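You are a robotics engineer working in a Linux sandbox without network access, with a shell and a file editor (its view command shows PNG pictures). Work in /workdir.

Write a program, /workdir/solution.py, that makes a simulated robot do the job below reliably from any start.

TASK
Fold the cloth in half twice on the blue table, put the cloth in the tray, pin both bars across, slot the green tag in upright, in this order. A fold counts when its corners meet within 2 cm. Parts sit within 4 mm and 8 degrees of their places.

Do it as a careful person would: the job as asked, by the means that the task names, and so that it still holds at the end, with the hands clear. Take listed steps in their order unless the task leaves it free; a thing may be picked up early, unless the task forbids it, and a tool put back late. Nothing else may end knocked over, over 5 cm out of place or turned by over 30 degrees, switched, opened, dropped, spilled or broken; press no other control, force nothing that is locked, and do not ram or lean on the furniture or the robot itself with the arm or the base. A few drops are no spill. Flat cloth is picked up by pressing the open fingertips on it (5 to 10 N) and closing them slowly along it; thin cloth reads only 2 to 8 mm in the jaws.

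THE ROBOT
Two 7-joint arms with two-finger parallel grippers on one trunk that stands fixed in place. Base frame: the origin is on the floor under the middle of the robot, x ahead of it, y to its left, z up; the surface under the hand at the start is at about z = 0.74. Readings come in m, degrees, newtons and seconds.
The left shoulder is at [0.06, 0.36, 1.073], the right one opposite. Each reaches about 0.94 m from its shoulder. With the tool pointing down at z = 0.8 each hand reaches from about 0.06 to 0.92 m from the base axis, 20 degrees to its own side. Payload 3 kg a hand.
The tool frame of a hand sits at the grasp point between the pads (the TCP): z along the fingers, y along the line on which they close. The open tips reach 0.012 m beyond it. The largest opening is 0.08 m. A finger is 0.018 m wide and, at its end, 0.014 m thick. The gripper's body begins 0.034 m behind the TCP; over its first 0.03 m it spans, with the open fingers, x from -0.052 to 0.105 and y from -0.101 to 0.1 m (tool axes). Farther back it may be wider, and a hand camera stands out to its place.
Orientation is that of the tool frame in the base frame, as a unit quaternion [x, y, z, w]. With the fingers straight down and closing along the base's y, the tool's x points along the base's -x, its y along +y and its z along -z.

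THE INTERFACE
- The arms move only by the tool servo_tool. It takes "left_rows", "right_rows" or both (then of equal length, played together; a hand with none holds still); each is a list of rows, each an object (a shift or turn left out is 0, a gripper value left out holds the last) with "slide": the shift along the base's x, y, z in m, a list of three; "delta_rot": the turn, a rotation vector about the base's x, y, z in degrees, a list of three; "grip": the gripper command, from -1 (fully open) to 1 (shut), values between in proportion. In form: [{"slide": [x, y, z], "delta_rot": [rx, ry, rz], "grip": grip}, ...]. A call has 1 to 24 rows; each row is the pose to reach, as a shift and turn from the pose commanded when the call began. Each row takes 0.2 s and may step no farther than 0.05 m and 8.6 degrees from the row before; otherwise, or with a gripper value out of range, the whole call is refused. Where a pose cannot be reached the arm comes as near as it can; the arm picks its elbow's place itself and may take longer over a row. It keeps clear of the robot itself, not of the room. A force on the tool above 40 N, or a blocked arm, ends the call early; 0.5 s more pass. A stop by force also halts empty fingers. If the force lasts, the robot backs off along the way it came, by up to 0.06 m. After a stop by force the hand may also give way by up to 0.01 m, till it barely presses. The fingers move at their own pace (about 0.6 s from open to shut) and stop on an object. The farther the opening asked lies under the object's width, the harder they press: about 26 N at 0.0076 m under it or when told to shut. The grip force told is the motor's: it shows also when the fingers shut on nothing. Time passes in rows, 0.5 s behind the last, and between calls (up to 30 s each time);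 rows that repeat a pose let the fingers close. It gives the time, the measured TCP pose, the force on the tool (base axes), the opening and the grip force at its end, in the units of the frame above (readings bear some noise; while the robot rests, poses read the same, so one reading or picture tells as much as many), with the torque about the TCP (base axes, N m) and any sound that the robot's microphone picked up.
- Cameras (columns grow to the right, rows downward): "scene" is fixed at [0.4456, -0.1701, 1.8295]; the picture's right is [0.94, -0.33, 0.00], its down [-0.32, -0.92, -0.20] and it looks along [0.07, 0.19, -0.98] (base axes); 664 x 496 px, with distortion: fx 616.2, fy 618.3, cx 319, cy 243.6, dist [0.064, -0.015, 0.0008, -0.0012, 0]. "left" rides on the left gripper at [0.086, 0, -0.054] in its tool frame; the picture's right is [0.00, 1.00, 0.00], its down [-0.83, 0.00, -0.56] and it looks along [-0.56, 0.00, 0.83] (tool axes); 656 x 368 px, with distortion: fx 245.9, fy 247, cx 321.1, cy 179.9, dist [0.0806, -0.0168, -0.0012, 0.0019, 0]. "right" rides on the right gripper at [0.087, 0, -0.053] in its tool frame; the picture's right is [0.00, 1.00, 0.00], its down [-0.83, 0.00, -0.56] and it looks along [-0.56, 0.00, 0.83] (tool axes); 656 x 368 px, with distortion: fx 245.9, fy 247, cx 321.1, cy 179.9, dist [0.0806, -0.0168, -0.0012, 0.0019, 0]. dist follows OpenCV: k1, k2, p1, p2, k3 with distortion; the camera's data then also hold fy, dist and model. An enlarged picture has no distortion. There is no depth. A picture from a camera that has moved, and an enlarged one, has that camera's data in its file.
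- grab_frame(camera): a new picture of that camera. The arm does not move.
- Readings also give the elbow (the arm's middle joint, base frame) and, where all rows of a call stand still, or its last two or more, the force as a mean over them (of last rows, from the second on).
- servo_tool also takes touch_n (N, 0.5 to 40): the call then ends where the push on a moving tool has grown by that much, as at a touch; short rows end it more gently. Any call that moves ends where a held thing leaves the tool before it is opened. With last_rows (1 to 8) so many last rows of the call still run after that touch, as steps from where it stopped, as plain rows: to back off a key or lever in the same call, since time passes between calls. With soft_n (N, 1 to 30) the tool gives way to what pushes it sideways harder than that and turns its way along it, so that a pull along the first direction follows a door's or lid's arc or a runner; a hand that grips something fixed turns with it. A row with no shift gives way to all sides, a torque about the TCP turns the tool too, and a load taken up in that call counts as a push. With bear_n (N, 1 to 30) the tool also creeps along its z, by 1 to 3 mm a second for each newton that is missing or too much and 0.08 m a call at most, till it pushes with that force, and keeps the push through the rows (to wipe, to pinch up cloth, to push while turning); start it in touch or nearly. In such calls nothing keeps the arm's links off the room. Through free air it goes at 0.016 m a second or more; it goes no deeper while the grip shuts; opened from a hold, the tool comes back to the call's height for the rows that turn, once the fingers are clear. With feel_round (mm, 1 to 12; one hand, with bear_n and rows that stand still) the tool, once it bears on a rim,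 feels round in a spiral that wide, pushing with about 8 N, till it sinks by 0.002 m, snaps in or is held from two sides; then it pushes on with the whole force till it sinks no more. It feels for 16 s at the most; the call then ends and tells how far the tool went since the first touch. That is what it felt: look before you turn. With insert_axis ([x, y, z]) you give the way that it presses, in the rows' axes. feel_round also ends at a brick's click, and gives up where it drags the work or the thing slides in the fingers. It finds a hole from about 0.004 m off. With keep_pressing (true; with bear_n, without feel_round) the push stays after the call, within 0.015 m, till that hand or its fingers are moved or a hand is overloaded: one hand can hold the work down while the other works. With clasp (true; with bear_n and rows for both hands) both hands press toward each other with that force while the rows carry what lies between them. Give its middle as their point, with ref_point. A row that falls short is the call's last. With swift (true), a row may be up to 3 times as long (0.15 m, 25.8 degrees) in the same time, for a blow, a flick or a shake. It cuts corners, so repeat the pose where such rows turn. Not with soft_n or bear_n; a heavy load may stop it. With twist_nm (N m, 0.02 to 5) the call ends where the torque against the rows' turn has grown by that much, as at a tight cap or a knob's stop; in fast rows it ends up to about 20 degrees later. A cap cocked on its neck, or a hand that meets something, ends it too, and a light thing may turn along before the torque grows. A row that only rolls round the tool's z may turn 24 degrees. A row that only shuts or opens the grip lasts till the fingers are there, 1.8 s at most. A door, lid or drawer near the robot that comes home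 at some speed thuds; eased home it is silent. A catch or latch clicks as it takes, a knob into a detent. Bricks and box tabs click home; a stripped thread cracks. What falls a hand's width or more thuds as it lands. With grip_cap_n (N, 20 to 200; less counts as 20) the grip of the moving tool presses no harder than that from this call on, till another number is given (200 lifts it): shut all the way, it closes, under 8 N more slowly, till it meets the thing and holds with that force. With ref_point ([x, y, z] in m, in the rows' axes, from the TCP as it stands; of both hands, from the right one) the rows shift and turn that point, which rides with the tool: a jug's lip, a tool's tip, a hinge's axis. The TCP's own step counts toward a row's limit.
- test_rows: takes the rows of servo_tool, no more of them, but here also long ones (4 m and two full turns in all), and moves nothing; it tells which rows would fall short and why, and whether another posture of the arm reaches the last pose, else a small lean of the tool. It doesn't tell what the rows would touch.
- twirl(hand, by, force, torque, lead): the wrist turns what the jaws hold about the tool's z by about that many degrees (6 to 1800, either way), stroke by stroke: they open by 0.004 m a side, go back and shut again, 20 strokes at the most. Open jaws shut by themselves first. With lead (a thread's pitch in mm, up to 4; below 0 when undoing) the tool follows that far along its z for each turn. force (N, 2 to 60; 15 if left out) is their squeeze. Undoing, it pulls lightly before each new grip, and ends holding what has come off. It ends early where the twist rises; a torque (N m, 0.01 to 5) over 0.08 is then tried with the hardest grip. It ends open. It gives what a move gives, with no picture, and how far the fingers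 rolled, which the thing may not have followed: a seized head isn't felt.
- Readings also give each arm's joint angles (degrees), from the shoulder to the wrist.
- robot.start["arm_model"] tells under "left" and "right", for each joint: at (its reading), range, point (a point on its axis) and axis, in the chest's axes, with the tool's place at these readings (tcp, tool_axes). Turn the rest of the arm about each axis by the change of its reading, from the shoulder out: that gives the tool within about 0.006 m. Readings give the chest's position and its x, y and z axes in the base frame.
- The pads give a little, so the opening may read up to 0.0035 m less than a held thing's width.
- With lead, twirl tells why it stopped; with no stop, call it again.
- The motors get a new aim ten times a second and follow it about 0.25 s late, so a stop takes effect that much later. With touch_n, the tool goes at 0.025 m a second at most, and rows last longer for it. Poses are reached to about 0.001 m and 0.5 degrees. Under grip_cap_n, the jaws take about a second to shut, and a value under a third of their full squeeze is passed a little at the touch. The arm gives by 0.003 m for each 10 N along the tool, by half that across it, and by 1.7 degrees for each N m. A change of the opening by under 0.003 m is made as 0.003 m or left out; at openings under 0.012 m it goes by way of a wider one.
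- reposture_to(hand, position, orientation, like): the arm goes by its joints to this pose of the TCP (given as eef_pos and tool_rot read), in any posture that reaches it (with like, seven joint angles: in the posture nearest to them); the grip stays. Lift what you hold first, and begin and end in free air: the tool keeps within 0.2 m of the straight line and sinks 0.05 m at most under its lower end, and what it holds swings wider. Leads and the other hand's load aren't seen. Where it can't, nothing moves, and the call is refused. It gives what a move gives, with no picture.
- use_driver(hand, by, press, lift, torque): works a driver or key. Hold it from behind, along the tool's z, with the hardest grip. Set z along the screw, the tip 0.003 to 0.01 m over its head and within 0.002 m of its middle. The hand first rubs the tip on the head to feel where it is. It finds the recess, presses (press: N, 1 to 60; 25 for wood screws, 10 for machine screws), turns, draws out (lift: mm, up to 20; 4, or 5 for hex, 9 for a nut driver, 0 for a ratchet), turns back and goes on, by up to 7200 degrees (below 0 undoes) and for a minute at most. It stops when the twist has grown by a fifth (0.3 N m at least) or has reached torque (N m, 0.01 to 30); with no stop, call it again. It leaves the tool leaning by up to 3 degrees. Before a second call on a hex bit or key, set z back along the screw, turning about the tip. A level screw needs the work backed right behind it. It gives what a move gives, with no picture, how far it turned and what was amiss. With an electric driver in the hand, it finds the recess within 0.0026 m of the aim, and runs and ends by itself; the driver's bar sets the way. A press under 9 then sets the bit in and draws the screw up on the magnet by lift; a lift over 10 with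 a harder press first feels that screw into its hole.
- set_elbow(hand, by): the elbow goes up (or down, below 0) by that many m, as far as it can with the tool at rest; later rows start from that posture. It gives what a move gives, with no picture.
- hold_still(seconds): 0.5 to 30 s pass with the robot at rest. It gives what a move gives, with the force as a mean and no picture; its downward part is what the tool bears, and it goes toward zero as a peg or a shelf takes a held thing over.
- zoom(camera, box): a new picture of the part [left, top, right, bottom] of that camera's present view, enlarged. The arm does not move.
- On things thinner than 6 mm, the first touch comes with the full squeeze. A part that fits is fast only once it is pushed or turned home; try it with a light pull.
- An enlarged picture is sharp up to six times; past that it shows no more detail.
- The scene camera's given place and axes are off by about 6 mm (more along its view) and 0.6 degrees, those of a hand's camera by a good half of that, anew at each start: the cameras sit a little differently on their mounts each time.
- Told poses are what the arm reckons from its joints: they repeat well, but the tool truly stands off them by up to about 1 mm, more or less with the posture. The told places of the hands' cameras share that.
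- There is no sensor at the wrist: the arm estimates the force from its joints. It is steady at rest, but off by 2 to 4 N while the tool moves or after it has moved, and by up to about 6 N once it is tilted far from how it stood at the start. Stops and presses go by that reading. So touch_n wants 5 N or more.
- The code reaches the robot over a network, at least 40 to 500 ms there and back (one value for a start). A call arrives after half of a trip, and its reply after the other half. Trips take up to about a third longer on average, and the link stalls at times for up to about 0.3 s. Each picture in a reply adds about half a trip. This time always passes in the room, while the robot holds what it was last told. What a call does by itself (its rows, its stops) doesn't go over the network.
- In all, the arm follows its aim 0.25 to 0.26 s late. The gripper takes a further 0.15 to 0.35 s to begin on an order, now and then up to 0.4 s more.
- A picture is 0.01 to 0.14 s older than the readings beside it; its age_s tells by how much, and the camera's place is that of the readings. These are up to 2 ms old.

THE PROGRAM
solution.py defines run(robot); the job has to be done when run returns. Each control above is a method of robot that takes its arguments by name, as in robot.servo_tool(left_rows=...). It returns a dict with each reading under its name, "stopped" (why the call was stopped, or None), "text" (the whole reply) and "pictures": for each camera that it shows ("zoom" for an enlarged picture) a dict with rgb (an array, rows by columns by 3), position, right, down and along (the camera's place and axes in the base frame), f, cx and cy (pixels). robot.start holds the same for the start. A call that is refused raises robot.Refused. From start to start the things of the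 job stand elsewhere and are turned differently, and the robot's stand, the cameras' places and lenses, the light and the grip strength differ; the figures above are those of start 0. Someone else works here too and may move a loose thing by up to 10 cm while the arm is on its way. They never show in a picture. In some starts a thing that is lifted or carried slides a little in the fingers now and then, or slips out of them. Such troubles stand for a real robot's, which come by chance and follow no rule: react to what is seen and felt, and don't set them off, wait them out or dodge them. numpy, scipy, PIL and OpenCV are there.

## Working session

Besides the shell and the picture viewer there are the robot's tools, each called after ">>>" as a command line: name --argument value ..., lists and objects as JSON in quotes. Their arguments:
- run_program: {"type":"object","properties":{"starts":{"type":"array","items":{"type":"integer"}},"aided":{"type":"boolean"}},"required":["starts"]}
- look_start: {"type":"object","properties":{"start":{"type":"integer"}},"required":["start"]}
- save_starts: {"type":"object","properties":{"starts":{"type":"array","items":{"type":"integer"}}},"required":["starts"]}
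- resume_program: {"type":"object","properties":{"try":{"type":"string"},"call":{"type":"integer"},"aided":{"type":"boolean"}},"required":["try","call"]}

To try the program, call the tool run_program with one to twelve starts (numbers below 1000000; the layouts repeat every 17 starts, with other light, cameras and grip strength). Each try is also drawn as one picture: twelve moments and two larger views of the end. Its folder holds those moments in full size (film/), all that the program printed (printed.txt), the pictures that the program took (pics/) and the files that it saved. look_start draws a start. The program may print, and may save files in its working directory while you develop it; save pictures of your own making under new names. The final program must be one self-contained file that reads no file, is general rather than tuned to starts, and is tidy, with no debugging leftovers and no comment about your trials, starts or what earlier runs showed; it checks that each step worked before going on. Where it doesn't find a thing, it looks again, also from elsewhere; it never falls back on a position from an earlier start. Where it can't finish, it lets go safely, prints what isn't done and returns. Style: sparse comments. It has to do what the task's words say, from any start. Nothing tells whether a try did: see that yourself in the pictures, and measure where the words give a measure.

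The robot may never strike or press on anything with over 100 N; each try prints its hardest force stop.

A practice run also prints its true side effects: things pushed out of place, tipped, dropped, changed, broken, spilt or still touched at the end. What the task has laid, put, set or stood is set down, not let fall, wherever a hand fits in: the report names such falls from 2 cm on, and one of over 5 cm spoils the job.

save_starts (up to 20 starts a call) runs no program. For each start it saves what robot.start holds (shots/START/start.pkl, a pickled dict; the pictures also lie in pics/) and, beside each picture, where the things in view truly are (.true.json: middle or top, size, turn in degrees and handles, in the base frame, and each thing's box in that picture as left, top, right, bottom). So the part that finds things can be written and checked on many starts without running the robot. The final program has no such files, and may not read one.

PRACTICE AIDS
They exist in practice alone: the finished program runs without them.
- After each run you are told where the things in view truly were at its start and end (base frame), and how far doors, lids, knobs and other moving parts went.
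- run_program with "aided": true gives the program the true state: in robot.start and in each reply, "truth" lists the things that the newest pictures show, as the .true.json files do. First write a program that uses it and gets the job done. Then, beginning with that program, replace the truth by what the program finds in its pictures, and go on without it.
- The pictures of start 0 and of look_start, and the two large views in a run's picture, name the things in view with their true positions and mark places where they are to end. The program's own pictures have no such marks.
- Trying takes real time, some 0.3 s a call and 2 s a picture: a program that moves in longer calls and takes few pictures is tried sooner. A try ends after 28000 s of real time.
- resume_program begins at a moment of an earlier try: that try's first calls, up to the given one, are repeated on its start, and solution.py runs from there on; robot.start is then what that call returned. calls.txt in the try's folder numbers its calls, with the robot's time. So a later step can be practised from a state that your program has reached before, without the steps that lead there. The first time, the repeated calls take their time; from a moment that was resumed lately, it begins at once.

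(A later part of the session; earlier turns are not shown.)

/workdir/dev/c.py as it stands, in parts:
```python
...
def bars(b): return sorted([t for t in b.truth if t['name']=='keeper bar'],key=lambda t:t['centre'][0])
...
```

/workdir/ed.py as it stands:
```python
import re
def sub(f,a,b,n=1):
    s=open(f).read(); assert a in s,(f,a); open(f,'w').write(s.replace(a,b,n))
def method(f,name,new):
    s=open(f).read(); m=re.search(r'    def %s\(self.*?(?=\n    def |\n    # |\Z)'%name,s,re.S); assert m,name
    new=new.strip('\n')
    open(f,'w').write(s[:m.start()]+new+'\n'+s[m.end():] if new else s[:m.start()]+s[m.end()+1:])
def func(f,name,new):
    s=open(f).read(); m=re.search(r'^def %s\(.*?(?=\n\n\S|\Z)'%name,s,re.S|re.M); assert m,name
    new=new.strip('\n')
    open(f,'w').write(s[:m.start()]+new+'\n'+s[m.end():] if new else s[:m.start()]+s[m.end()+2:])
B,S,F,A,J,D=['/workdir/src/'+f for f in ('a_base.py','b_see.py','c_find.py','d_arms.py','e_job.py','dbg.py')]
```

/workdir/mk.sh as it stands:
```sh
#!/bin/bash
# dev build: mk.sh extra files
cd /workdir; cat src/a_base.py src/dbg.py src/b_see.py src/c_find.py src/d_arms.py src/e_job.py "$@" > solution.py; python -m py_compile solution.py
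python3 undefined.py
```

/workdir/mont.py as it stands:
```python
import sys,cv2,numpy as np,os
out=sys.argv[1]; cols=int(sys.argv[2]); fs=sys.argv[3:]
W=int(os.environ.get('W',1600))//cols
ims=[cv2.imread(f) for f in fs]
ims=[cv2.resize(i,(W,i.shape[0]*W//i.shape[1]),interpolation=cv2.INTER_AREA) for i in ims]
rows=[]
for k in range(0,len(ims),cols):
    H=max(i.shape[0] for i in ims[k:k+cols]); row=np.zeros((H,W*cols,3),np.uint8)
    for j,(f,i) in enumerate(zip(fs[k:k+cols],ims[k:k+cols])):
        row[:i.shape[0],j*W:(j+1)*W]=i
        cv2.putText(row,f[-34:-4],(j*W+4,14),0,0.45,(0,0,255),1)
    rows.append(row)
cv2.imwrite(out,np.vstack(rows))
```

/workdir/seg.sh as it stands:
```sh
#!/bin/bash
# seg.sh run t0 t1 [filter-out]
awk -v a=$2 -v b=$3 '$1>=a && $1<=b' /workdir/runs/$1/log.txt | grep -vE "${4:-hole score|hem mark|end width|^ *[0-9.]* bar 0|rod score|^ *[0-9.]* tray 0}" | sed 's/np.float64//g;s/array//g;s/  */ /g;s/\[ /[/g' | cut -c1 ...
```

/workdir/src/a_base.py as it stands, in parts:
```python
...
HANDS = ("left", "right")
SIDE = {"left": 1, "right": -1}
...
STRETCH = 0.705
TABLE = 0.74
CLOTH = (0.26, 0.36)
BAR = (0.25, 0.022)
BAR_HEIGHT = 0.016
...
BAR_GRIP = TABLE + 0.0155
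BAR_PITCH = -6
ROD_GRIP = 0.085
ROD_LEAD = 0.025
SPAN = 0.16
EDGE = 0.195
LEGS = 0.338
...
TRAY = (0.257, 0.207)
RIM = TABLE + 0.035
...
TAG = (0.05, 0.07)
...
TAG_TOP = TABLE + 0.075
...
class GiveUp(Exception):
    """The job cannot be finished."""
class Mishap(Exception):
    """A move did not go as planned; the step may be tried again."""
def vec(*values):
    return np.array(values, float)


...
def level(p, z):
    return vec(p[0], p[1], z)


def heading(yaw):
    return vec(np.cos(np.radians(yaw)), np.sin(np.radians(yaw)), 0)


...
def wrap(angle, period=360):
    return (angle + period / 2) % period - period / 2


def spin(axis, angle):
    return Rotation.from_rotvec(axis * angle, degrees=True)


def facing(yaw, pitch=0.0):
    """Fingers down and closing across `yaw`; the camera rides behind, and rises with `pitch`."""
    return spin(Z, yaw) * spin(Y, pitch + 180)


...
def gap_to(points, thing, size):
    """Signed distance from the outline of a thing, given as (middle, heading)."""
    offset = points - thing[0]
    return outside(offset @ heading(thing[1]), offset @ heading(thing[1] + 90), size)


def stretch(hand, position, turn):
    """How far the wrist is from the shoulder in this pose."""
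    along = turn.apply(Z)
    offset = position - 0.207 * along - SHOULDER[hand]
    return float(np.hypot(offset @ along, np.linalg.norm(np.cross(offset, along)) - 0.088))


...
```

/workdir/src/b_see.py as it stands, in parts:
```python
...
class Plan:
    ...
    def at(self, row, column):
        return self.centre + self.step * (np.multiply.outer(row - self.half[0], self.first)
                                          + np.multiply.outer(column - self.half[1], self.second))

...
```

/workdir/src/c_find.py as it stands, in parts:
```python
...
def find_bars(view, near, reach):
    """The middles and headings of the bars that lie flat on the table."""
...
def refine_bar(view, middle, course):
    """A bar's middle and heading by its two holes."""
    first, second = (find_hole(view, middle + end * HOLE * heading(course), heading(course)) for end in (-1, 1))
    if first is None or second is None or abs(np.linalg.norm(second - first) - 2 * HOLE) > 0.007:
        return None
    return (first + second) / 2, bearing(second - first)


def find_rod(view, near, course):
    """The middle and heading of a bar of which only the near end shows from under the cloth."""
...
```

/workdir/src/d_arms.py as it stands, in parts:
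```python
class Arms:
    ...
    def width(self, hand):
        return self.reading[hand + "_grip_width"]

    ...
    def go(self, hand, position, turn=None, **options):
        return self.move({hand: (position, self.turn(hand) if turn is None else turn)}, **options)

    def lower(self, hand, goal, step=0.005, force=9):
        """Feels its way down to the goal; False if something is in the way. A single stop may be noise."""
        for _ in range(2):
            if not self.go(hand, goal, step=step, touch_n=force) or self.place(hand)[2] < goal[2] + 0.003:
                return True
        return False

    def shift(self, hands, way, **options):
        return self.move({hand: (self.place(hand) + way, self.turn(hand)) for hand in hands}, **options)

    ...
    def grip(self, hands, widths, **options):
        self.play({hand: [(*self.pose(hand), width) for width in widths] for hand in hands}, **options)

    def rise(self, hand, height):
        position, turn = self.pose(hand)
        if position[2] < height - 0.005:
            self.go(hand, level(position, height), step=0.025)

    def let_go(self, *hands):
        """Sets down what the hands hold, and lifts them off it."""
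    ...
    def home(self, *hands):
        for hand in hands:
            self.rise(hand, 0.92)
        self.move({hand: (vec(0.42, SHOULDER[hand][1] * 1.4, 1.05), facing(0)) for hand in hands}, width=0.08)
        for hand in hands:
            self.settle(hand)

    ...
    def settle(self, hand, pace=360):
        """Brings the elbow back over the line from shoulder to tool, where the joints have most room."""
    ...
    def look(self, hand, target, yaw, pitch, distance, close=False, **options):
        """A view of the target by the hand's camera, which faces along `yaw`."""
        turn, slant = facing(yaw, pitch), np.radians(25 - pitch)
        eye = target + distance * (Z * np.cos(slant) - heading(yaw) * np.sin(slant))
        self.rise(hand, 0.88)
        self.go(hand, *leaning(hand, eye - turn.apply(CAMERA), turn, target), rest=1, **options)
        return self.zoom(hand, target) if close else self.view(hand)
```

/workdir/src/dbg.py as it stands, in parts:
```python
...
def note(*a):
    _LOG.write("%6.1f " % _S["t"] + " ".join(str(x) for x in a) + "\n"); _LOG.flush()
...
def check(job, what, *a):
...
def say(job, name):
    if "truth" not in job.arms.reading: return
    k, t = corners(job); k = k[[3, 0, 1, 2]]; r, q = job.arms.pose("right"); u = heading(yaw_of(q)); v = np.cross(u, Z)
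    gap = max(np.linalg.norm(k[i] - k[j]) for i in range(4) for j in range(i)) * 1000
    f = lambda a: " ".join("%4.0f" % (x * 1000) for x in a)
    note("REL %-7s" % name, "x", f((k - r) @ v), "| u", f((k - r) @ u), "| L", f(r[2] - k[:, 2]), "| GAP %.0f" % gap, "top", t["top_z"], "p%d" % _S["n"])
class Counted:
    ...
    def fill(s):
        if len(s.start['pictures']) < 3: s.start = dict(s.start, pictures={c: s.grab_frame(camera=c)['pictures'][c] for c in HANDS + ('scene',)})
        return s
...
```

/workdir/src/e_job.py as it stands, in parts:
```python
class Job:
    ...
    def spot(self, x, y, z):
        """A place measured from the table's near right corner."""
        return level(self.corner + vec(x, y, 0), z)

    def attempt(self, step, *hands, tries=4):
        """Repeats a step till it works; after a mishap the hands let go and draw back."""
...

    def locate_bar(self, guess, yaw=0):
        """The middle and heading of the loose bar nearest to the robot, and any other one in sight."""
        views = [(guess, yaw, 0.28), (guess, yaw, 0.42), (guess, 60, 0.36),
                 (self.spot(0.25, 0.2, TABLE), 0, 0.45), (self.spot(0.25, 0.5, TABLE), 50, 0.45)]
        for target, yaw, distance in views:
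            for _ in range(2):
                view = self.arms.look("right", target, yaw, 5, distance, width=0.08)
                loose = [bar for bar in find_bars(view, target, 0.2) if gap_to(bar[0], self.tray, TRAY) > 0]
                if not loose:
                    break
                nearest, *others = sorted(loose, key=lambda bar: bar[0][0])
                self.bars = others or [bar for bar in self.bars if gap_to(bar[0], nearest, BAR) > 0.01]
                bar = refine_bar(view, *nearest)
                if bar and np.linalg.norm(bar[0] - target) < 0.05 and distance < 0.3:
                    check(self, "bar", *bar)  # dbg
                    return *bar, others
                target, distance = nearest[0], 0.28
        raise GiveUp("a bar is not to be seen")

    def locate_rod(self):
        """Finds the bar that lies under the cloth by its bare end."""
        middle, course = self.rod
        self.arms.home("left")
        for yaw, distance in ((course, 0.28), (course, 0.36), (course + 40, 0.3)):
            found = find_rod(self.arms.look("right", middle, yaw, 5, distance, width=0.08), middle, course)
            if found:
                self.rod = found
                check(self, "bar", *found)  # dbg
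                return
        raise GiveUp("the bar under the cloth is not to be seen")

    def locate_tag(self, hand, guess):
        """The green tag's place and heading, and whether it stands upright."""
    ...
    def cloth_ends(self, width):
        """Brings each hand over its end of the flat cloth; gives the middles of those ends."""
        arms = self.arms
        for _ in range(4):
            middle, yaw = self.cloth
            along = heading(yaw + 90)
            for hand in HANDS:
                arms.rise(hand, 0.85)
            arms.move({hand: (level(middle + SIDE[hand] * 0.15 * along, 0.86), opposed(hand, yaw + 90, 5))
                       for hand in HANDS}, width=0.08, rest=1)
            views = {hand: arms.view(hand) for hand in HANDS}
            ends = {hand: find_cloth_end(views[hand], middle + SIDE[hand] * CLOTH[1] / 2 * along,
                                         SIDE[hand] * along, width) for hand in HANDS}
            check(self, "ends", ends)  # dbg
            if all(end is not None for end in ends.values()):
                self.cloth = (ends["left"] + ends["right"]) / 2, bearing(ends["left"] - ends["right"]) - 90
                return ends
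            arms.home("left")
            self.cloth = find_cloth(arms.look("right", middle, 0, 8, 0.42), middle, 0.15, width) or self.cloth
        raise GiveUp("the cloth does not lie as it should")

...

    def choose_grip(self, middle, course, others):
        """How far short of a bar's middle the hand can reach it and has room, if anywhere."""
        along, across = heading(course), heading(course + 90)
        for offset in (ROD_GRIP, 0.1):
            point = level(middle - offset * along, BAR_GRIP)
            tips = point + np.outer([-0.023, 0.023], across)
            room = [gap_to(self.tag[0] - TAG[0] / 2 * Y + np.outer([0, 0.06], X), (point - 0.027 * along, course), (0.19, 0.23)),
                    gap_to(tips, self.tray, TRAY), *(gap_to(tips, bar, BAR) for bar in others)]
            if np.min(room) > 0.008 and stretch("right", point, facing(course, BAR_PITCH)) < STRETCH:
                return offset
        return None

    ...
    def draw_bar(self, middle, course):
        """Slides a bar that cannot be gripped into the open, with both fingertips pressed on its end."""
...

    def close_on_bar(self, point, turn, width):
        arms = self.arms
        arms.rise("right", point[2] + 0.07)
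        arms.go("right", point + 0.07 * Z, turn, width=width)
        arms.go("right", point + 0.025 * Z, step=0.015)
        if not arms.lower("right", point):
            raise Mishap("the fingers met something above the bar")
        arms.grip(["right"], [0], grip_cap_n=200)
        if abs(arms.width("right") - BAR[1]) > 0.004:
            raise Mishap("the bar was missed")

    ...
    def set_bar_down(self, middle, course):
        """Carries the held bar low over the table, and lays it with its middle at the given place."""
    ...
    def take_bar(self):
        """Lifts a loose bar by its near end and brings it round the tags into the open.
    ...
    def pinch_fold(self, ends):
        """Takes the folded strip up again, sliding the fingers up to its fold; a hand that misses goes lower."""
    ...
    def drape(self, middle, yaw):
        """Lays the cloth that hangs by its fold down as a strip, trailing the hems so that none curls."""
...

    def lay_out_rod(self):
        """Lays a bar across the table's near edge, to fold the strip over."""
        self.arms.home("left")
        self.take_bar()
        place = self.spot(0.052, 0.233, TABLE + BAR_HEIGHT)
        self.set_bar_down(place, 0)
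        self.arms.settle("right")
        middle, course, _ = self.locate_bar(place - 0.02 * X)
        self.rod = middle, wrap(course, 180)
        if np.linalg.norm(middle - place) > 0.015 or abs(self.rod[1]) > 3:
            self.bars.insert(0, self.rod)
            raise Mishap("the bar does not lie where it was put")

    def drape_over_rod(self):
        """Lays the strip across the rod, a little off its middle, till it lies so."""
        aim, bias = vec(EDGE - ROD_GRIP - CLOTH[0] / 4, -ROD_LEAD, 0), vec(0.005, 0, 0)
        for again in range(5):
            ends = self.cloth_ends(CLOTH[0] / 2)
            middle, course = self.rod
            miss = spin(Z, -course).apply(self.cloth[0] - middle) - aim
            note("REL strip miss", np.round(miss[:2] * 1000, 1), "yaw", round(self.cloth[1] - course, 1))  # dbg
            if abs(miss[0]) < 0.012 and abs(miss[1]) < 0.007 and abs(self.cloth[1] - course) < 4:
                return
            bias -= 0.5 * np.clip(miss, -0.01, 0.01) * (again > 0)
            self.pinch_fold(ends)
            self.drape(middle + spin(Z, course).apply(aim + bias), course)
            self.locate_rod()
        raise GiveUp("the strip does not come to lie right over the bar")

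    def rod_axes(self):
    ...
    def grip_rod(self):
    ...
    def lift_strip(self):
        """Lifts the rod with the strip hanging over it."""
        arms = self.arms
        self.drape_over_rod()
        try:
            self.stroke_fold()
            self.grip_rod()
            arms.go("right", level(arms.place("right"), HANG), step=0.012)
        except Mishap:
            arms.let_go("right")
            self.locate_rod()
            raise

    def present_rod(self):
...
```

View /workdir/view/b.png

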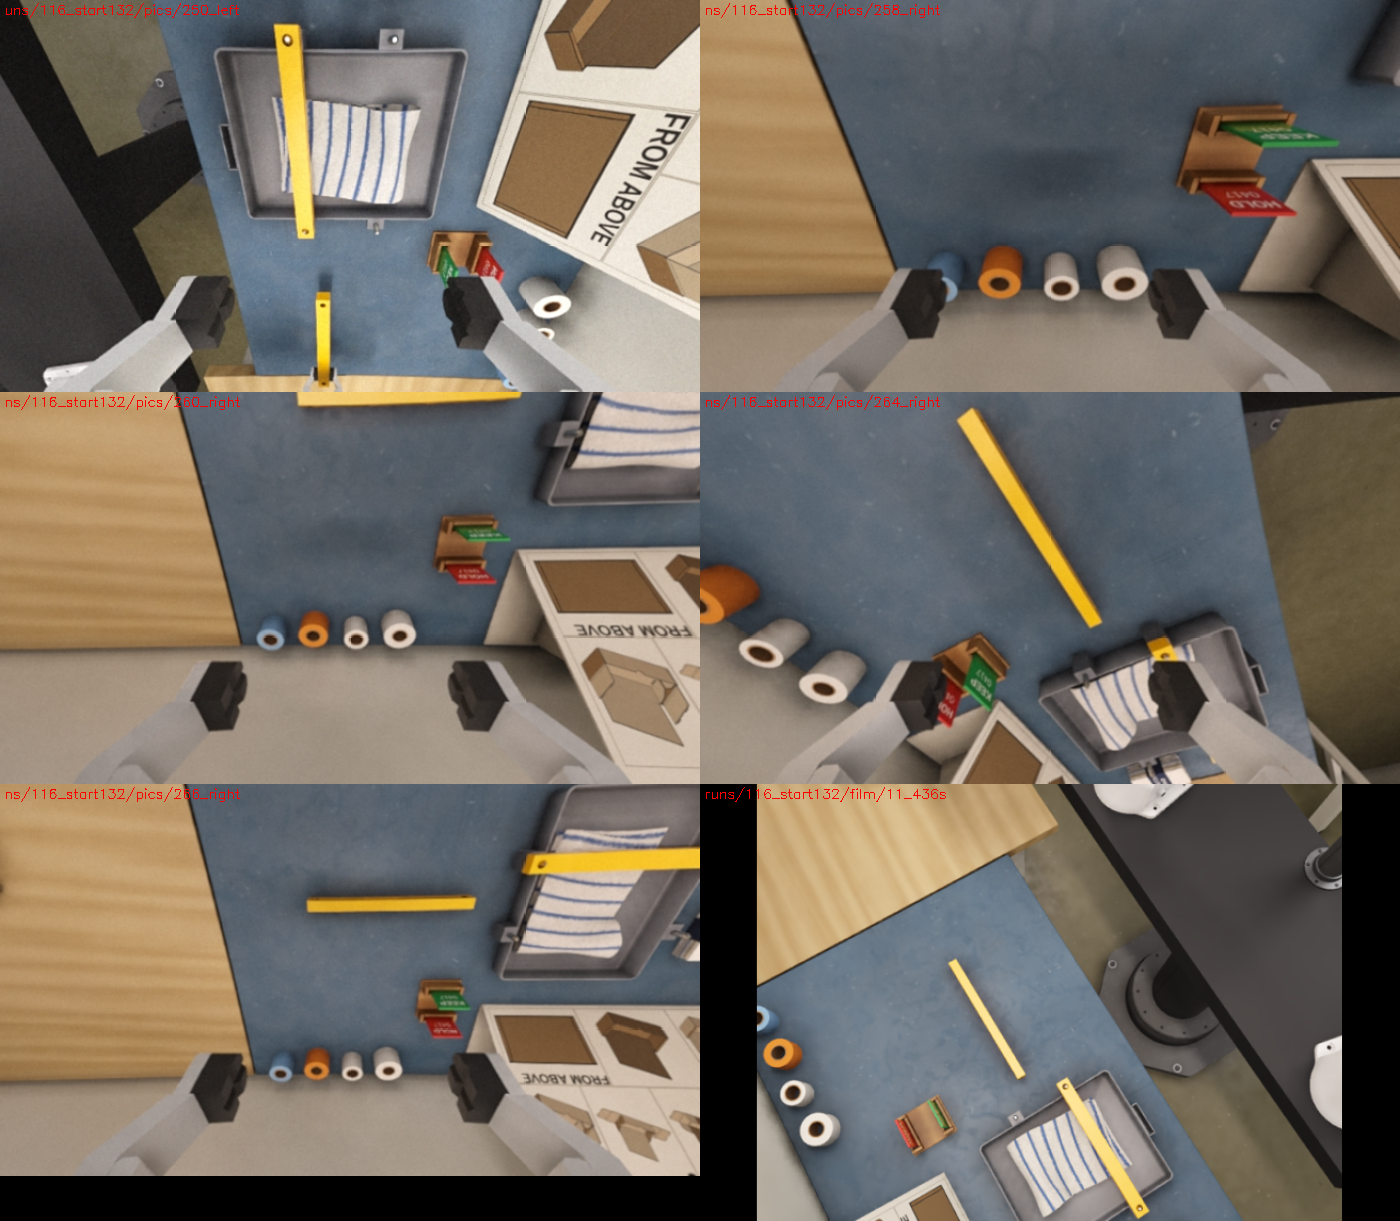

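```bash
cd /workdir && for x in "096_start59 465" "090_start43 390" "101_start111 398" "089_start2 309" "083_start6 320" "100_start85 345" "105_start120 165"; do set -- $x; echo "=== $1"; awk -v a=$2 '$1>=a' runs/$1/log.txt | grep -E "MISHAP|CRASH|STEP|ERR bar|pinned|END|grip |rod score" | sed 's/np.float64//g;s/array//g;s/  */ /g' | cut -c1-150 | head -9; done
```

```text
=== 096_start59
 465.3 MISHAP <lambda> stopped in row 10 (right hand): the held thing left the tool; the commanded pose is now the measured one
 474.9 ERR bar [-1.4 -0. ] 0.2
 474.9 grip 0.0 -0.06
 481.4 MISHAP <lambda> the fingers met something above the bar
 488.2 ERR bar [-1.5 -0. ] 0.2
 488.2 grip 0.0 -0.06
 493.3 MISHAP <lambda> stopped in row 4 (right hand): the force on the tool passed its limit at 40 N (the readings are from after the stop); the comma
 499.5 ERR bar [-1.3 0.2] 0.2
 499.5 grip 0.0 -0.06
=== 090_start43
 390.5 MISHAP <lambda> stopped in row 9 (right hand): the held thing left the tool; the commanded pose is now the measured one
 403.3 ERR bar [0.7 1.3] -0.5
 403.3 grip 0.0 0.085
 437.8 REL pinned [ 0. 0. -0.5 0.5]
 437.8 STEP slot_tag call 217
 468.4 MISHAP slot_tag out of reach
 519.6 REL END x -779 -780 -770 -783 | u 102 95 100 103 | L 300 302 303 305 | GAP 13 top 0.811 p55
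=== 101_start111
 398.8 MISHAP <lambda> stopped in row 3 (right hand): the held thing left the tool; the commanded pose is now the measured one
 413.8 ERR bar [ 0.4 -0.5] -0.4
 413.8 grip 0.085 []
 457.0 REL pinned [ 1. 1.5 -4.5 -2.5]
 457.0 STEP slot_tag call 266
 518.1 REL END x -789 -801 -785 -794 | u 142 134 131 139 | L 300 303 304 305 | GAP 16 top 0.784 p58
=== 089_start2
 309.8 MISHAP slot_tag stopped in row 8 (right hand): the held thing left the tool; the commanded pose is now the measured one
 356.3 MISHAP slot_tag the tag was missed
 361.1 CRASH Traceback (most recent call last): | File "solution.py", line 1415, in run | job.attempt(job.slot_tag, *HANDS) | ~~~~~~~~~~~^^^^^^^^^^^^^
=== 083_start6
 320.0 MISHAP <lambda> stopped in row 2 (right hand): the held thing left the tool; the commanded pose is now the measured one
 325.9 ERR bar [2.6 0.9] -0.5
 325.9 grip 0.0 0.085
 362.0 REL pinned [3. 3.5 2.5 3.5]
 375.5 ERR bar [1.9 1.9] -0.2
 375.5 grip 0.0 0.085
 407.4 REL pinned [3.5 3.5 0.5 1.5]
 407.4 STEP slot_tag call 230
 447.9 REL END x -803 -800 -783 -794 | u 69 73 58 56 | L 302 303 303 305 | GAP 23 top 0.774 p55
=== 100_start85
 345.8 MISHAP <lambda> stopped in row 2 (right hand): the held thing left the tool; the commanded pose is now the measured one
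 351.6 ERR bar [-0. -0.3] 0.0
 351.6 grip 0.085 []
 363.5 MISHAP <lambda> stopped in row 11 (right hand): the held thing left the tool; the commanded pose is now the measured one
 382.1 ERR bar [-0.2 -0.6] 0.5
 382.1 grip 0.085 [(([ 0.62, -0.18, 0.76]), 81.0)]
 414.1 REL pinned [ 0.5 -0.5 -0.5 0. ]
 417.3 ERR bar [0.3 0.3] -0.2
 417.3 grip 0.085 []
=== 105_start120
 170.7 rod score 0.42
 172.3 rod score 0.41
 174.7 rod score 0.41
 174.7 CRASH ~~~~^^ | File "solution.py", line 1262, in hang_on_rod | self.attempt(self.lift_strip, *HANDS) | ~~~~~~~~~~~~^^^^^^^^^^^^^^^^^^^^^^^^^ | 
```

```bash
cd /workdir && d=runs/105_start120; W=150 ./seg.sh 105_start120 160 176; tail -12 $d/calls.txt; ls $d/*.png | tail -4; W=1300 python3 mont.py view/b.png 2 $(ls $d/0*_r.png | tail -3) $(ls $d/film/* | tail -1)
```

```text
 160.3 mv r [316.5 -116.7 780.2] w40.0 F[0 0 0] J[36 14 -3 159 -58 2 90] 
 161.9 mv r [316.2 -117.1 755.2] w40.0 F[1 -1 0] J[46 21 -14 155 -70 -2 103] 
 163.1 mv r [316.1 -117.1 755.2] w21.7 F[1 -1 0] J[46 21 -14 155 -70 -2 103] 
 163.1 pic 018_r
 163.1 in hand [2. 0.75 0. ]
 163.1 HELD keeper bar [85.9 -1.5 -7.2] yaw -1.0 tilt 0 [0.74, 0.756]
 165.5 mv r [316.5 -116.7 858.6] w0.0 F[0 0 -1] J[28 -6 16 167 -9 14 51] STOP stopped in row 9 (right hand): the held thing left the tool; the command
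 166.9 mv r [316.5 -116.9 858.2] w34.0 F[0 0 -1] J[27 -6 16 167 -9 14 51] 
 167.8 mv r [316.4 -117. 880.5] w34.0 F[0 0 -1] J[30 -12 15 168 -3 19 47] 
 169.3 mv l [418.6 504.7 1050.6] w79.9 F[2 0 1] J[-23 -27 1 149 0 58 -22] 
 170.7 mv r [386.3 -114.9 958.3] w79.9 F[1 0 0] J[31 -12 6 150 6 46 31] 
 170.7 pic 019_r
 172.3 mv r [358.8 -115.9 1032.7] w79.9 F[0 -1 -1] J[31 -24 6 148 6 59 33] 
 172.3 pic 020_r
 174.7 mv r [384.8 -129.2 976.1] w79.9 F[0 -1 -1] J[34 -15 1 149 0 51 -5] 
 174.7 pic 021_r
 174.7 CRASH ~~~~^^ | File "solution.py", line 1262, in hang_on_rod | self.attempt(self.lift_strip, *HANDS) | ~~~~~~~~~~~~^^^^^^^^^^^^^^^^^^^^^^^^^ | 
84 163.1 s servo_tool
85 163.2 s grab_frame
86 165.5 s servo_tool
87 166.9 s servo_tool
88 167.8 s servo_tool
89 169.3 s servo_tool
90 170.7 s servo_tool
91 170.8 s grab_frame
92 172.3 s servo_tool
93 172.4 s grab_frame
94 174.7 s servo_tool
95 174.8 s grab_frame
runs/105_start120/019_r.png
runs/105_start120/020_r.png
runs/105_start120/021_r.png
runs/105_start120/film.png
```

View /workdir/view/b.png

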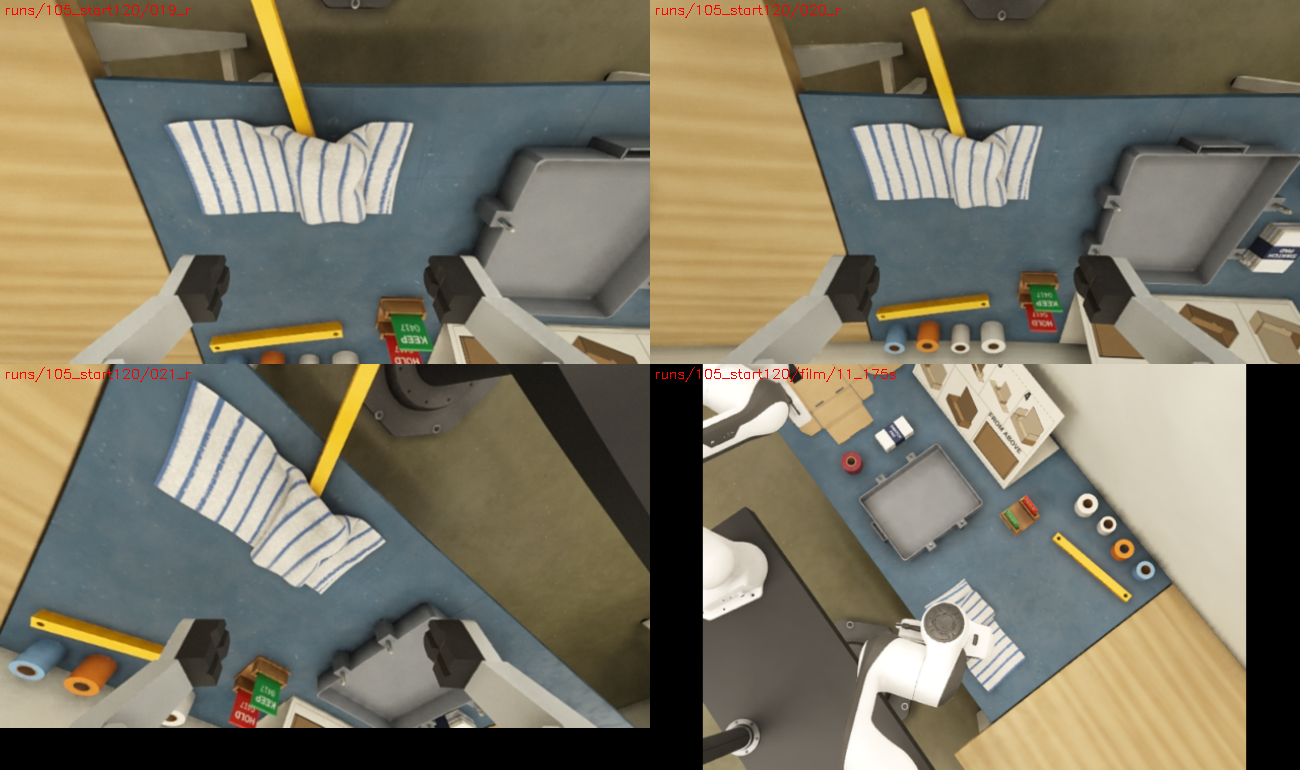

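```bash
cd /workdir && cp -r src src_bak12 && PYTHONPATH=. python3 - <<'E'
from ed import *
method(J,'locate_bar','''
    def locate_bar(self, guess, yaw=0):
        """The nearest loose bar's middle and heading, whether its holes face up, and any other one in sight."""
        views = [(guess, yaw, 0.28), (guess, yaw, 0.42), (guess, 60, 0.36),
                 (self.spot(0.25, 0.2, TABLE), 0, 0.45), (self.spot(0.25, 0.5, TABLE), 50, 0.45)]
        doubted = False
        for target, yaw, distance in views:
            for _ in range(3):
                view = self.arms.look("right", target, yaw, 5, distance, width=0.08)
                loose = [bar for bar in find_bars(view, target, 0.2) if gap_to(bar[0], self.tray, TRAY) > 0]
                if not loose:
                    break
                nearest, *others = sorted(loose, key=lambda bar: bar[0][0])
                self.bars = others or [bar for bar in self.bars if gap_to(bar[0], nearest, BAR) > 0.01]
                if np.linalg.norm(nearest[0] - target) < 0.05 and distance < 0.3:
                    bar = refine_bar(view, *nearest)
                    if bar or doubted:
                        check(self, "bar", *(bar or nearest))  # dbg
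                        return *(bar or nearest), bool(bar), others
                    note("MISHAP no holes")  # dbg
                    doubted, yaw = True, 45 - yaw
                target, distance = nearest[0], 0.28
        raise GiveUp("a bar is not to be seen")
''')
method(J,'locate_rod','''
    def locate_rod(self):
        """Finds the bar that lies under the cloth by its bare end; False if that shows no hole."""
        middle, course = self.rod
        self.arms.home("left")
        for yaw, distance in ((course, 0.28), (course, 0.36), (course + 40, 0.3)):
            found = find_rod(self.arms.look("right", middle, yaw, 5, distance, width=0.08), middle, course)
            if found:
                self.rod = found
                check(self, "bar", *found)  # dbg
                return True
        return False
''')
method(J,'choose_grip','''
    def choose_grip(self, middle, course, others, offsets):
        """How far short of a bar's middle the hand can reach it and has room, if anywhere."""
        along, across = heading(course), heading(course + 90)
        tags = self.tag[0] - TAG[0] / 2 * Y + np.outer([0, 0.06], X)
        for offset in offsets:
            point = level(middle - offset * along, BAR_GRIP)
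            tips = point + np.outer([-0.023, 0.023], across)
            room = [gap_to(tags, (point - 0.027 * along, course), (0.19, 0.23)),
                    gap_to(tips, self.tray, TRAY), *(gap_to(tips, bar, BAR) for bar in others)]
            if np.min(room) > 0.008 and stretch("right", point, facing(course, BAR_PITCH)) < STRETCH:
                return offset
        return None
''')
method(J,'close_on_bar','''
    def straddle_bar(self, point, turn, width):
        arms = self.arms
        arms.rise("right", point[2] + 0.07)
        arms.go("right", point + 0.07 * Z, turn, width=width)
        arms.go("right", point + 0.025 * Z, step=0.015)
        if not arms.lower("right", point):
            raise Mishap("the fingers met something above the bar")

    def tip_bar(self, middle, course):
        """Tips a bar over that lies on its side, by a rising push toward the open table."""
        across = heading(course + 90)
        across *= np.copysign(1, (self.spot(0.2, 0.2, TABLE) - middle) @ across)
        self.bars.insert(0, (middle + 0.025 * across, course))
        self.straddle_bar(level(middle, BAR_GRIP), facing(course, BAR_PITCH), 0.04)
        self.arms.shift(["right"], 0.04 * across + 0.018 * Z, step=0.003)

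    def close_on_bar(self, point, turn, width):
        self.straddle_bar(point, turn, width)
        self.arms.grip(["right"], [0], grip_cap_n=200)
        if abs(self.arms.width("right") - BAR[1]) > 0.004:
            raise Mishap("the bar was missed")
''')
sub(J,'''        for _ in range(4):
            guess = min((bar[0] for bar in self.bars), key=lambda middle: middle[0], default=self.spot(0.38, 0.2, TABLE))
            middle, course, others = self.locate_bar(guess)
            course = 70 + wrap(course - 70, 180)
            self.offset = self.choose_grip(middle, course, others)
            note("grip", self.offset, others)  # dbg
            if self.offset:
                break
            self.draw_bar(middle, course)
        else:''','''        for _ in range(6):
            guess = min((bar[0] for bar in self.bars), key=lambda at: at[0], default=self.spot(0.38, 0.2, TABLE))
            middle, course, flat, others = self.locate_bar(guess)
            course = 65 + wrap(course - 65, 180)
            self.offset = self.choose_grip(middle, course, others, (ROD_GRIP, 0.1) if flat else (0,))
            note("grip", self.offset, others)  # dbg
            if self.offset is None:
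                self.draw_bar(middle, course)
            elif not flat:
                self.tip_bar(middle, course)
            else:
                break
        else:''')
method(J,'lay_out_rod','''
    def lay_out_rod(self):
        """Lays a bar across the table's near edge, to fold the strip over."""
        self.arms.home("left")
        self.take_bar()
        place = self.spot(0.052, 0.233, TABLE + BAR_HEIGHT)
        self.set_bar_down(place, 0)
        self.arms.settle("right")
        middle, course, flat, _ = self.locate_bar(place - 0.02 * X)
        if not flat or np.linalg.norm(middle - place) > 0.015 or abs(wrap(course, 180)) > 3:
            self.bars.insert(0, (middle, course))
            raise Mishap("the bar does not lie where it was put")
        self.rod = middle, wrap(course, 180)

    def rod_is_ready(self):
        """Whether the rod still lies flat and square, with its end over the table's edge."""
        return self.locate_rod() and abs(self.rod[1]) < 12 and abs(self.rod[0] - self.spot(0.052, 0.233, 0))[:2].max() < 0.04

    def renew_rod(self):
        """Takes the strip off a rod that lies amiss, and lays the rod out anew."""
        self.pinch_fold(self.cloth_ends(CLOTH[0] / 2))
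        self.drape(self.spot(0.26, 0.22, TABLE), 0)
        self.bars.insert(0, self.rod)
        self.attempt(self.lay_out_rod, "right", tries=6)
''')
sub(J,'''            self.drape(middle + spin(Z, course).apply(aim + bias), course)
            self.locate_rod()
''','''            self.drape(middle + spin(Z, course).apply(aim + bias), course)
            self.check_rod()
''')
sub(J,'''            arms.let_go("right")
            self.locate_rod()
            raise
''','''            arms.let_go("right")
            self.check_rod()
            raise
''')
sub(J,'''            self.locate_rod()
            self.grip_rod()
''','''            if not self.locate_rod():
                raise GiveUp("the bar under the cloth is not to be seen")
            self.grip_rod()
''')
method(J,'rod_is_ready','')
method(J,'renew_rod','''
    def check_rod(self):
        """If the rod no longer lies flat and square at the table's edge, the strip is taken off it for a new start."""
        if self.locate_rod() and abs(self.rod[1]) < 12 and np.linalg.norm(self.rod[0] - self.spot(*ROD_PLACE)) < 0.05:
            return
        note("MISHAP rod", self.rod)  # dbg
        self.attempt(self.clear_strip, *HANDS)
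        self.bars.insert(0, self.rod)
        self.attempt(self.lay_out_rod, "right", tries=6)

    def clear_strip(self):
        self.pinch_fold(self.cloth_ends(CLOTH[0] / 2))
        self.drape(self.spot(0.26, 0.22, TABLE), 0)
''')
sub(J,'place = self.spot(0.052, 0.233, TABLE + BAR_HEIGHT)','place = self.spot(*ROD_PLACE)')
sub(B,'ROD_LEAD = 0.025\n','ROD_LEAD = 0.025\nROD_PLACE = (0.052, 0.233, TABLE + BAR_HEIGHT)\n')
E
grep -h "ERR bar\|MISHAP lift_strip" runs/{095_start30,096_start54,101_start114,107_start23,107_start27,114_start40}/log.txt | head -0
for x in "095_start30 199" "096_start54 245" "101_start114 194" "107_start23 165" "107_start27 157" "114_start40 246"; do set -- $x; echo "=== $1"; awk -v a=$2 '$1>=a' runs/$1/log.txt | grep -E "MISHAP|CRASH|STEP|strip miss|rod score|end width" | sed 's/np.float64//g;s/array//g;s/  */ /g' | cut -c1-90 | head -7; done; grep -E "survey|mount" runs/105_start120/log.txt | cut -c1-400; grep -n "STEP" runs/105_start120/log.txt
```

```text
=== 095_start30
 206.2 rod score 0.37
 206.2 MISHAP lift_strip stopped in row 5 (right hand): the held thing left the tool; the 
 213.8 end width 130
 213.8 end width 133
 213.8 REL strip miss [ 6.7 -3. ] yaw -2.1
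 241.2 STEP fold_crosswise call 105
 292.2 STEP stow call 131
=== 096_start54
 250.3 rod score 0.37
 250.3 MISHAP lift_strip stopped in row 4 (right hand): the held thing left the tool; the 
 255.9 end width 130
 255.9 end width 132
 255.9 REL strip miss [ 0.5 -1.9] yaw -1.5
 276.8 STEP fold_crosswise call 146
 320.4 STEP stow call 176
=== 101_start114
 200.8 rod score 0.37
 200.8 MISHAP lift_strip stopped in row 5 (right hand): the held thing left the tool; the 
 207.1 end width 129
 207.1 end width 132
 207.1 REL strip miss [ 3.1 -0.3] yaw 1.5
 230.1 STEP fold_crosswise call 118
 284.0 STEP stow call 153
=== 107_start23
 171.9 rod score 0.38
 171.9 MISHAP lift_strip stopped in row 4 (right hand): the held thing left the tool; the 
 178.0 end width 130
 178.0 end width 133
 178.0 REL strip miss [1.9 3.3] yaw 1.2
 201.0 STEP present_rod call 106
=== 107_start27
 162.0 rod score 0.33
 163.6 rod score 0.3
 163.6 MISHAP lift_strip stopped in row 7 (right hand): the held thing left the tool; the 
 169.6 end width 130
 169.6 end width 133
 169.6 REL strip miss [ 8. -1.] yaw -0.1
 193.1 STEP present_rod call 110
=== 114_start40
 253.3 rod score 0.37
 253.3 MISHAP lift_strip stopped in row 6 (right hand): the held thing left the tool; the 
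 260.5 end width 128
 260.5 end width 133
 260.5 REL strip miss [5.3 1.1] yaw 1.7
 301.0 STEP fold_crosswise call 144
 356.0 STEP stow call 174
   3.7 survey [ 0.36 -0.35  0.74] (array([ 0.53, -0.13,  0.74]), 0.0) (array([0.55, 0.21, 0.78]), np.float64(0.03332631522263957)) None []
  16.4 mount left (array([ 0.02, -0.06,  0.  ]), array([1.63, 1.01, 4.11]))
  35.2 mount right (array([-0.11, -0.07,  0.18]), array([-3.24,  0.66,  2.16]))
  35.2 survey [ 0.35 -0.35  0.74] (array([ 0.53, -0.13,  0.74]), -2.0) (array([0.55, 0.21, 0.78]), np.float64(0.03332631522263957)) (array([ 0.65, -0.  ,  0.81]), 90) [(array([ 0.7 , -0.17,  0.76]), 90.0), (array([ 0.79, -0.16,  0.76]), 102.0)]
1:   0.0 STEP prepare call 0
35:  35.2 STEP fold_lengthwise call 20
53:  74.8 STEP hang_on_rod call 34
```

```bash
cd /workdir && cat > dev/x3.py <<'E'


def run(robot):
    robot = Counted(robot).fill(); job = Job(robot); arms = job.arms
    v = eval(open("/workdir/x3.txt").read())
    job.corner = vec(*v["corner"], TABLE); job.tray = (vec(*v["tray"], RIM), v.get("yaw", 0)); job.tag = (vec(*v["tag"], TAG_TOP), 90)
    for h in v.get("mount", {}): arms.mount[h] = np.r_[np.radians(v["mount"][h][:3]), np.array(v["mount"][h][3:]) / 1000]
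    try:
        exec(v["do"])
        say(job, "END")
    except Exception:
        import traceback; note("CRASH", traceback.format_exc()[-300:].replace("\n", " | "))
E
cat > x3.txt <<'E'
dict(corner=(0.352,-0.35), tray=(0.548,0.213), tag=(0.65,0.0), mount=dict(left=[.02,-.06,0,1.63,1.01,4.11], right=[-.11,-.07,.18,-3.24,.66,2.16]),
do="""
job.rod = vec(0.402,-0.117,0.756), -1
job.cloth = vec(0.447,-0.142,0.742), 0
job.bars = [(vec(0.79,-0.16,0.756), 102)]
job.check_rod()
job.attempt(job.lift_strip, *HANDS)
""")
E
./mk.sh dev/x3.py
```

```text
undefined: {}
unknown attrs: set()
```

>>> resume_program --try "105_start120" --call 88 --aided true

```text
start 120: the program ran to its end; ended at 228 s after 42 calls; force stops 0; side effects: none; picture: runs/117_start120/film.png
truly, at the start (base frame, m): cloth middle [0.53, -0.129, 0.741], its own corners [[0.395, 0.058, 0.741], [0.396, -0.302, 0.742], [0.656, -0.311, 0.741], [0.655, 0.049, 0.741]], 100% lying open; blue table top [0.649, 0.315, 0.74], turned -90.0 degrees; tray top [0.545, 0.215, 0.744], turned -90.0 degrees; keeper bar middle [0.702, -0.175, 0.748], turned -90.0 degrees; keeper bar middle [0.801, -0.191, 0.748], turned -79.0 degrees; green tag middle [0.705, 0.03, 0.78], turned -90.0 degrees; tray middle [0.539, 0.215, 0.767], turned -90.0 degrees; swatch pad middle [0.6, 0.415, 0.752], turned -180.0 degrees; binding roll middle [0.46, 0.415, 0.756], turned 90.0 degrees; leaflet middle [0.843, 0.325, 0.873], turned -90.0 degrees; red tag middle [0.765, 0.03, 0.78], turned -90.0 degrees; brown mailer right inner wall middle [0.52, 0.514, 0.741], turned to 0.0 degrees (shut 90.0, open 0.0); brown mailer right wall top middle [0.52, 0.545, 0.741], turned to 0.0 degrees (shut 90.0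, open 0.0)
truly, at the end (base frame, m): cloth middle [0.453, -0.136, 0.751], its own corners [[0.516, -0.015, 0.741], [0.517, -0.271, 0.741], [0.519, -0.276, 0.742], [0.514, -0.023, 0.743]], 40% lying open; blue table top [0.649, 0.315, 0.74], turned -90.0 degrees; tray top [0.545, 0.215, 0.744], turned -90.0 degrees; keeper bar middle [0.375, -0.139, 0.751], turned -162.0 degrees; keeper bar middle [0.801, -0.191, 0.748], turned -79.0 degrees; green tag middle [0.705, 0.03, 0.78], turned -90.0 degrees; binding roll middle [0.46, 0.415, 0.756], turned 90.0 degrees; brown mailer right front ear middle [0.428, 0.582, 0.741], turned to -0.0 degrees (shut 90.0, open 0.0); brown mailer right inner wall middle [0.52, 0.514, 0.741], turned to 0.0 degrees (shut 90.0, open 0.0); brown mailer right wall top middle [0.52, 0.545, 0.741], turned to 0.0 degrees (shut 90.0, open 0.0); brown mailer right outer wall middle [0.52, 0.578, 0.741], turned to 0.0 degrees (shut 90.0, open 0.0); swatch pad middle [0.6, 0.415, 0.752], turned -180.0 degrees; brown mailer front wall middle [0.427, 0.71, 0.741], turned to 0.0 degrees (shut 90.0, open 0.0); brown mailer right back ear middle [0.612, 0.582, 0.741], turned to 0.0 degrees (shut 90.0, open 0.0); brown mailer middle [0.52, 0.71, 0.741], turned -90.0 degrees; brown mailer back wall middle [0.613, 0.71, 0.741], turned to -0.0 degrees (shut 90.0, open 0.0)
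truly, parts that move: brown mailer right inner wall turns from 90 (shut) to 0 (open) degrees: 0 at the start, 0 to 0 on the way, 0 at the end; brown mailer right wall top turns from 90 (shut) to 0 (open) degrees: 0 at the start, 0 to 0 on the way, 0 at the end; brown mailer right front ear turns from 90 (shut) to 0 (open) degrees: -0 at the start, -0 to -0 on the way, -0 at the end; brown mailer right outer wall turns from 90 (shut) to 0 (open) degrees: 0 at the start, 0 to 0 on the way, 0 at the end; brown mailer front wall turns from 90 (shut) to 0 (open) degrees: 0 at the start, 0 to 0 on the way, 0 at the end; brown mailer right back ear turns from 90 (shut) to 0 (open) degrees: 0 at the start, 0 to 0 on the way, 0 at the end; brown mailer back wall turns from 90 (shut) to 0 (open) degrees: -0 at the start, -0 to -0 on the way, -0 at the end
```

```bash
cd /workdir && d=runs/117_start120; W=200 ./seg.sh 117_start120 0 400 " mv |pic "; W=1300 python3 mont.py view/b.png 3 $(ls $d/0*_[rl].png | sed -n 4,9p)
```

```text
 171.2 rod score 0.41
 171.2 hole score 0.15
 172.8 rod score 0.4
 172.8 hole score 0.15
 175.2 rod score 0.41
 175.2 hole score 0.15
 175.2 MISHAP rod (([0.4 , -0.12, 0.76]), -1)
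 179.1 ERR ends [None, None]
 192.3 ERR ends [None, None]
 205.0 ERR ends [None, None]
 219.2 ERR ends [None, None]
 228.2 CRASH "solution.py", line 1186, in clear_strip | self.pinch_fold(self.cloth_ends(CLOTH[0] / 2)) | ~~~~~~~~~~~~~~~^^^^^^^^^^^^^^ | File "solution.py", line 977, in cloth_ends | raise GiveUp("the
```

View /workdir/view/b.png

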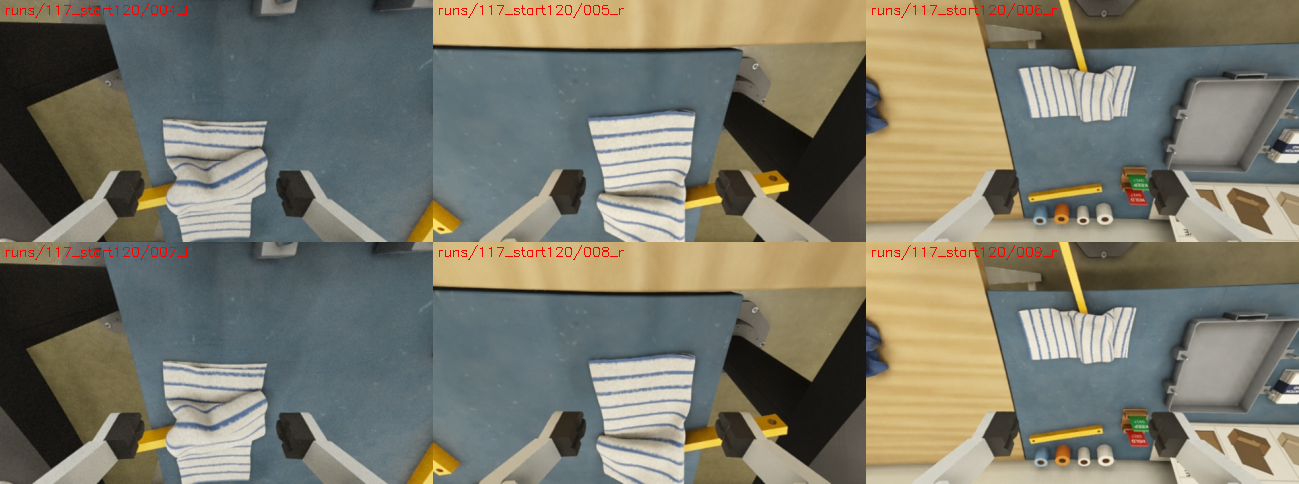

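```bash
cd /workdir && PYTHONPATH=. python3 - <<'E'
from ed import *
sub(J,'''        """Brings each hand over its end of the flat cloth; gives the middles of those ends."""
        arms = self.arms
        for _ in range(4):''','''        """Brings each hand over its end of the cloth, which may be rucked up; gives the middles of those ends."""
        arms = self.arms
        for length in CLOTH[1] * vec(1, 0.9, 0.75, 0.75, 0.6):''')
sub(J,'middle + SIDE[hand] * CLOTH[1] / 2 * along,','middle + SIDE[hand] * length / 2 * along,')
E
./mk.sh dev/x3.py
```

```text
undefined: {}
unknown attrs: set()
```

>>> resume_program --try "105_start120" --call 88 --aided true

```text
start 120: the program ran to its end; ended at 316 s after 86 calls; force stops 0; side effects: none; picture: runs/118_start120/film.png
truly, at the start (base frame, m): cloth middle [0.53, -0.129, 0.741], its own corners [[0.395, 0.058, 0.741], [0.396, -0.302, 0.742], [0.656, -0.311, 0.741], [0.655, 0.049, 0.741]], 100% lying open; blue table top [0.649, 0.315, 0.74], turned -90.0 degrees; tray top [0.545, 0.215, 0.744], turned -90.0 degrees; keeper bar middle [0.702, -0.175, 0.748], turned -90.0 degrees; keeper bar middle [0.801, -0.191, 0.748], turned -79.0 degrees; green tag middle [0.705, 0.03, 0.78], turned -90.0 degrees; tray middle [0.539, 0.215, 0.767], turned -90.0 degrees; swatch pad middle [0.6, 0.415, 0.752], turned -180.0 degrees; binding roll middle [0.46, 0.415, 0.756], turned 90.0 degrees; leaflet middle [0.843, 0.325, 0.873], turned -90.0 degrees; red tag middle [0.765, 0.03, 0.78], turned -90.0 degrees; brown mailer right inner wall middle [0.52, 0.514, 0.741], turned to 0.0 degrees (shut 90.0, open 0.0); brown mailer right wall top middle [0.52, 0.545, 0.741], turned to 0.0 degrees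 (shut 90.0, open 0.0)
truly, at the end (base frame, m): cloth middle [0.611, -0.132, 0.743], its own corners [[0.676, 0.057, 0.741], [0.637, -0.282, 0.741], [0.656, -0.312, 0.758], [0.656, 0.043, 0.743]], 53% lying open; blue table top [0.649, 0.315, 0.74], turned -90.0 degrees; tray top [0.545, 0.215, 0.744], turned -90.0 degrees; keeper bar middle [0.392, -0.192, 0.751], turned -162.0 degrees; keeper bar middle [0.801, -0.191, 0.748], turned -79.0 degrees; green tag middle [0.705, 0.03, 0.78], turned -90.0 degrees; binding roll middle [0.46, 0.415, 0.756], turned 90.0 degrees; brown mailer right front ear middle [0.428, 0.582, 0.741], turned to -0.0 degrees (shut 90.0, open 0.0); brown mailer right inner wall middle [0.52, 0.514, 0.741], turned to 0.0 degrees (shut 90.0, open 0.0); brown mailer right wall top middle [0.52, 0.545, 0.741], turned to 0.0 degrees (shut 90.0, open 0.0); brown mailer right outer wall middle [0.52, 0.578, 0.741], turned to 0.0 degrees (shut 90.0, open 0.0); swatch pad middle [0.6, 0.415, 0.752], turned -180.0 degrees; brown mailer right back ear middle [0.612, 0.582, 0.741], turned to 0.0 degrees (shut 90.0, open 0.0); brown mailer front wall middle [0.427, 0.71, 0.741], turned to 0.0 degrees (shut 90.0, open 0.0); brown mailer middle [0.52, 0.71, 0.741], turned -90.0 degrees; brown mailer back wall middle [0.613, 0.71, 0.741], turned to -0.0 degrees (shut 90.0, open 0.0)
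truly, parts that move: brown mailer right inner wall turns from 90 (shut) to 0 (open) degrees: 0 at the start, 0 to 0 on the way, 0 at the end; brown mailer right wall top turns from 90 (shut) to 0 (open) degrees: 0 at the start, 0 to 0 on the way, 0 at the end; brown mailer right front ear turns from 90 (shut) to 0 (open) degrees: -0 at the start, -0 to -0 on the way, -0 at the end; brown mailer right outer wall turns from 90 (shut) to 0 (open) degrees: 0 at the start, 0 to 0 on the way, 0 at the end; brown mailer right back ear turns from 90 (shut) to 0 (open) degrees: 0 at the start, 0 to 0 on the way, 0 at the end; brown mailer front wall turns from 90 (shut) to 0 (open) degrees: 0 at the start, 0 to 0 on the way, 0 at the end; brown mailer back wall turns from 90 (shut) to 0 (open) degrees: -0 at the start, -0 to -0 on the way, -0 at the end
```

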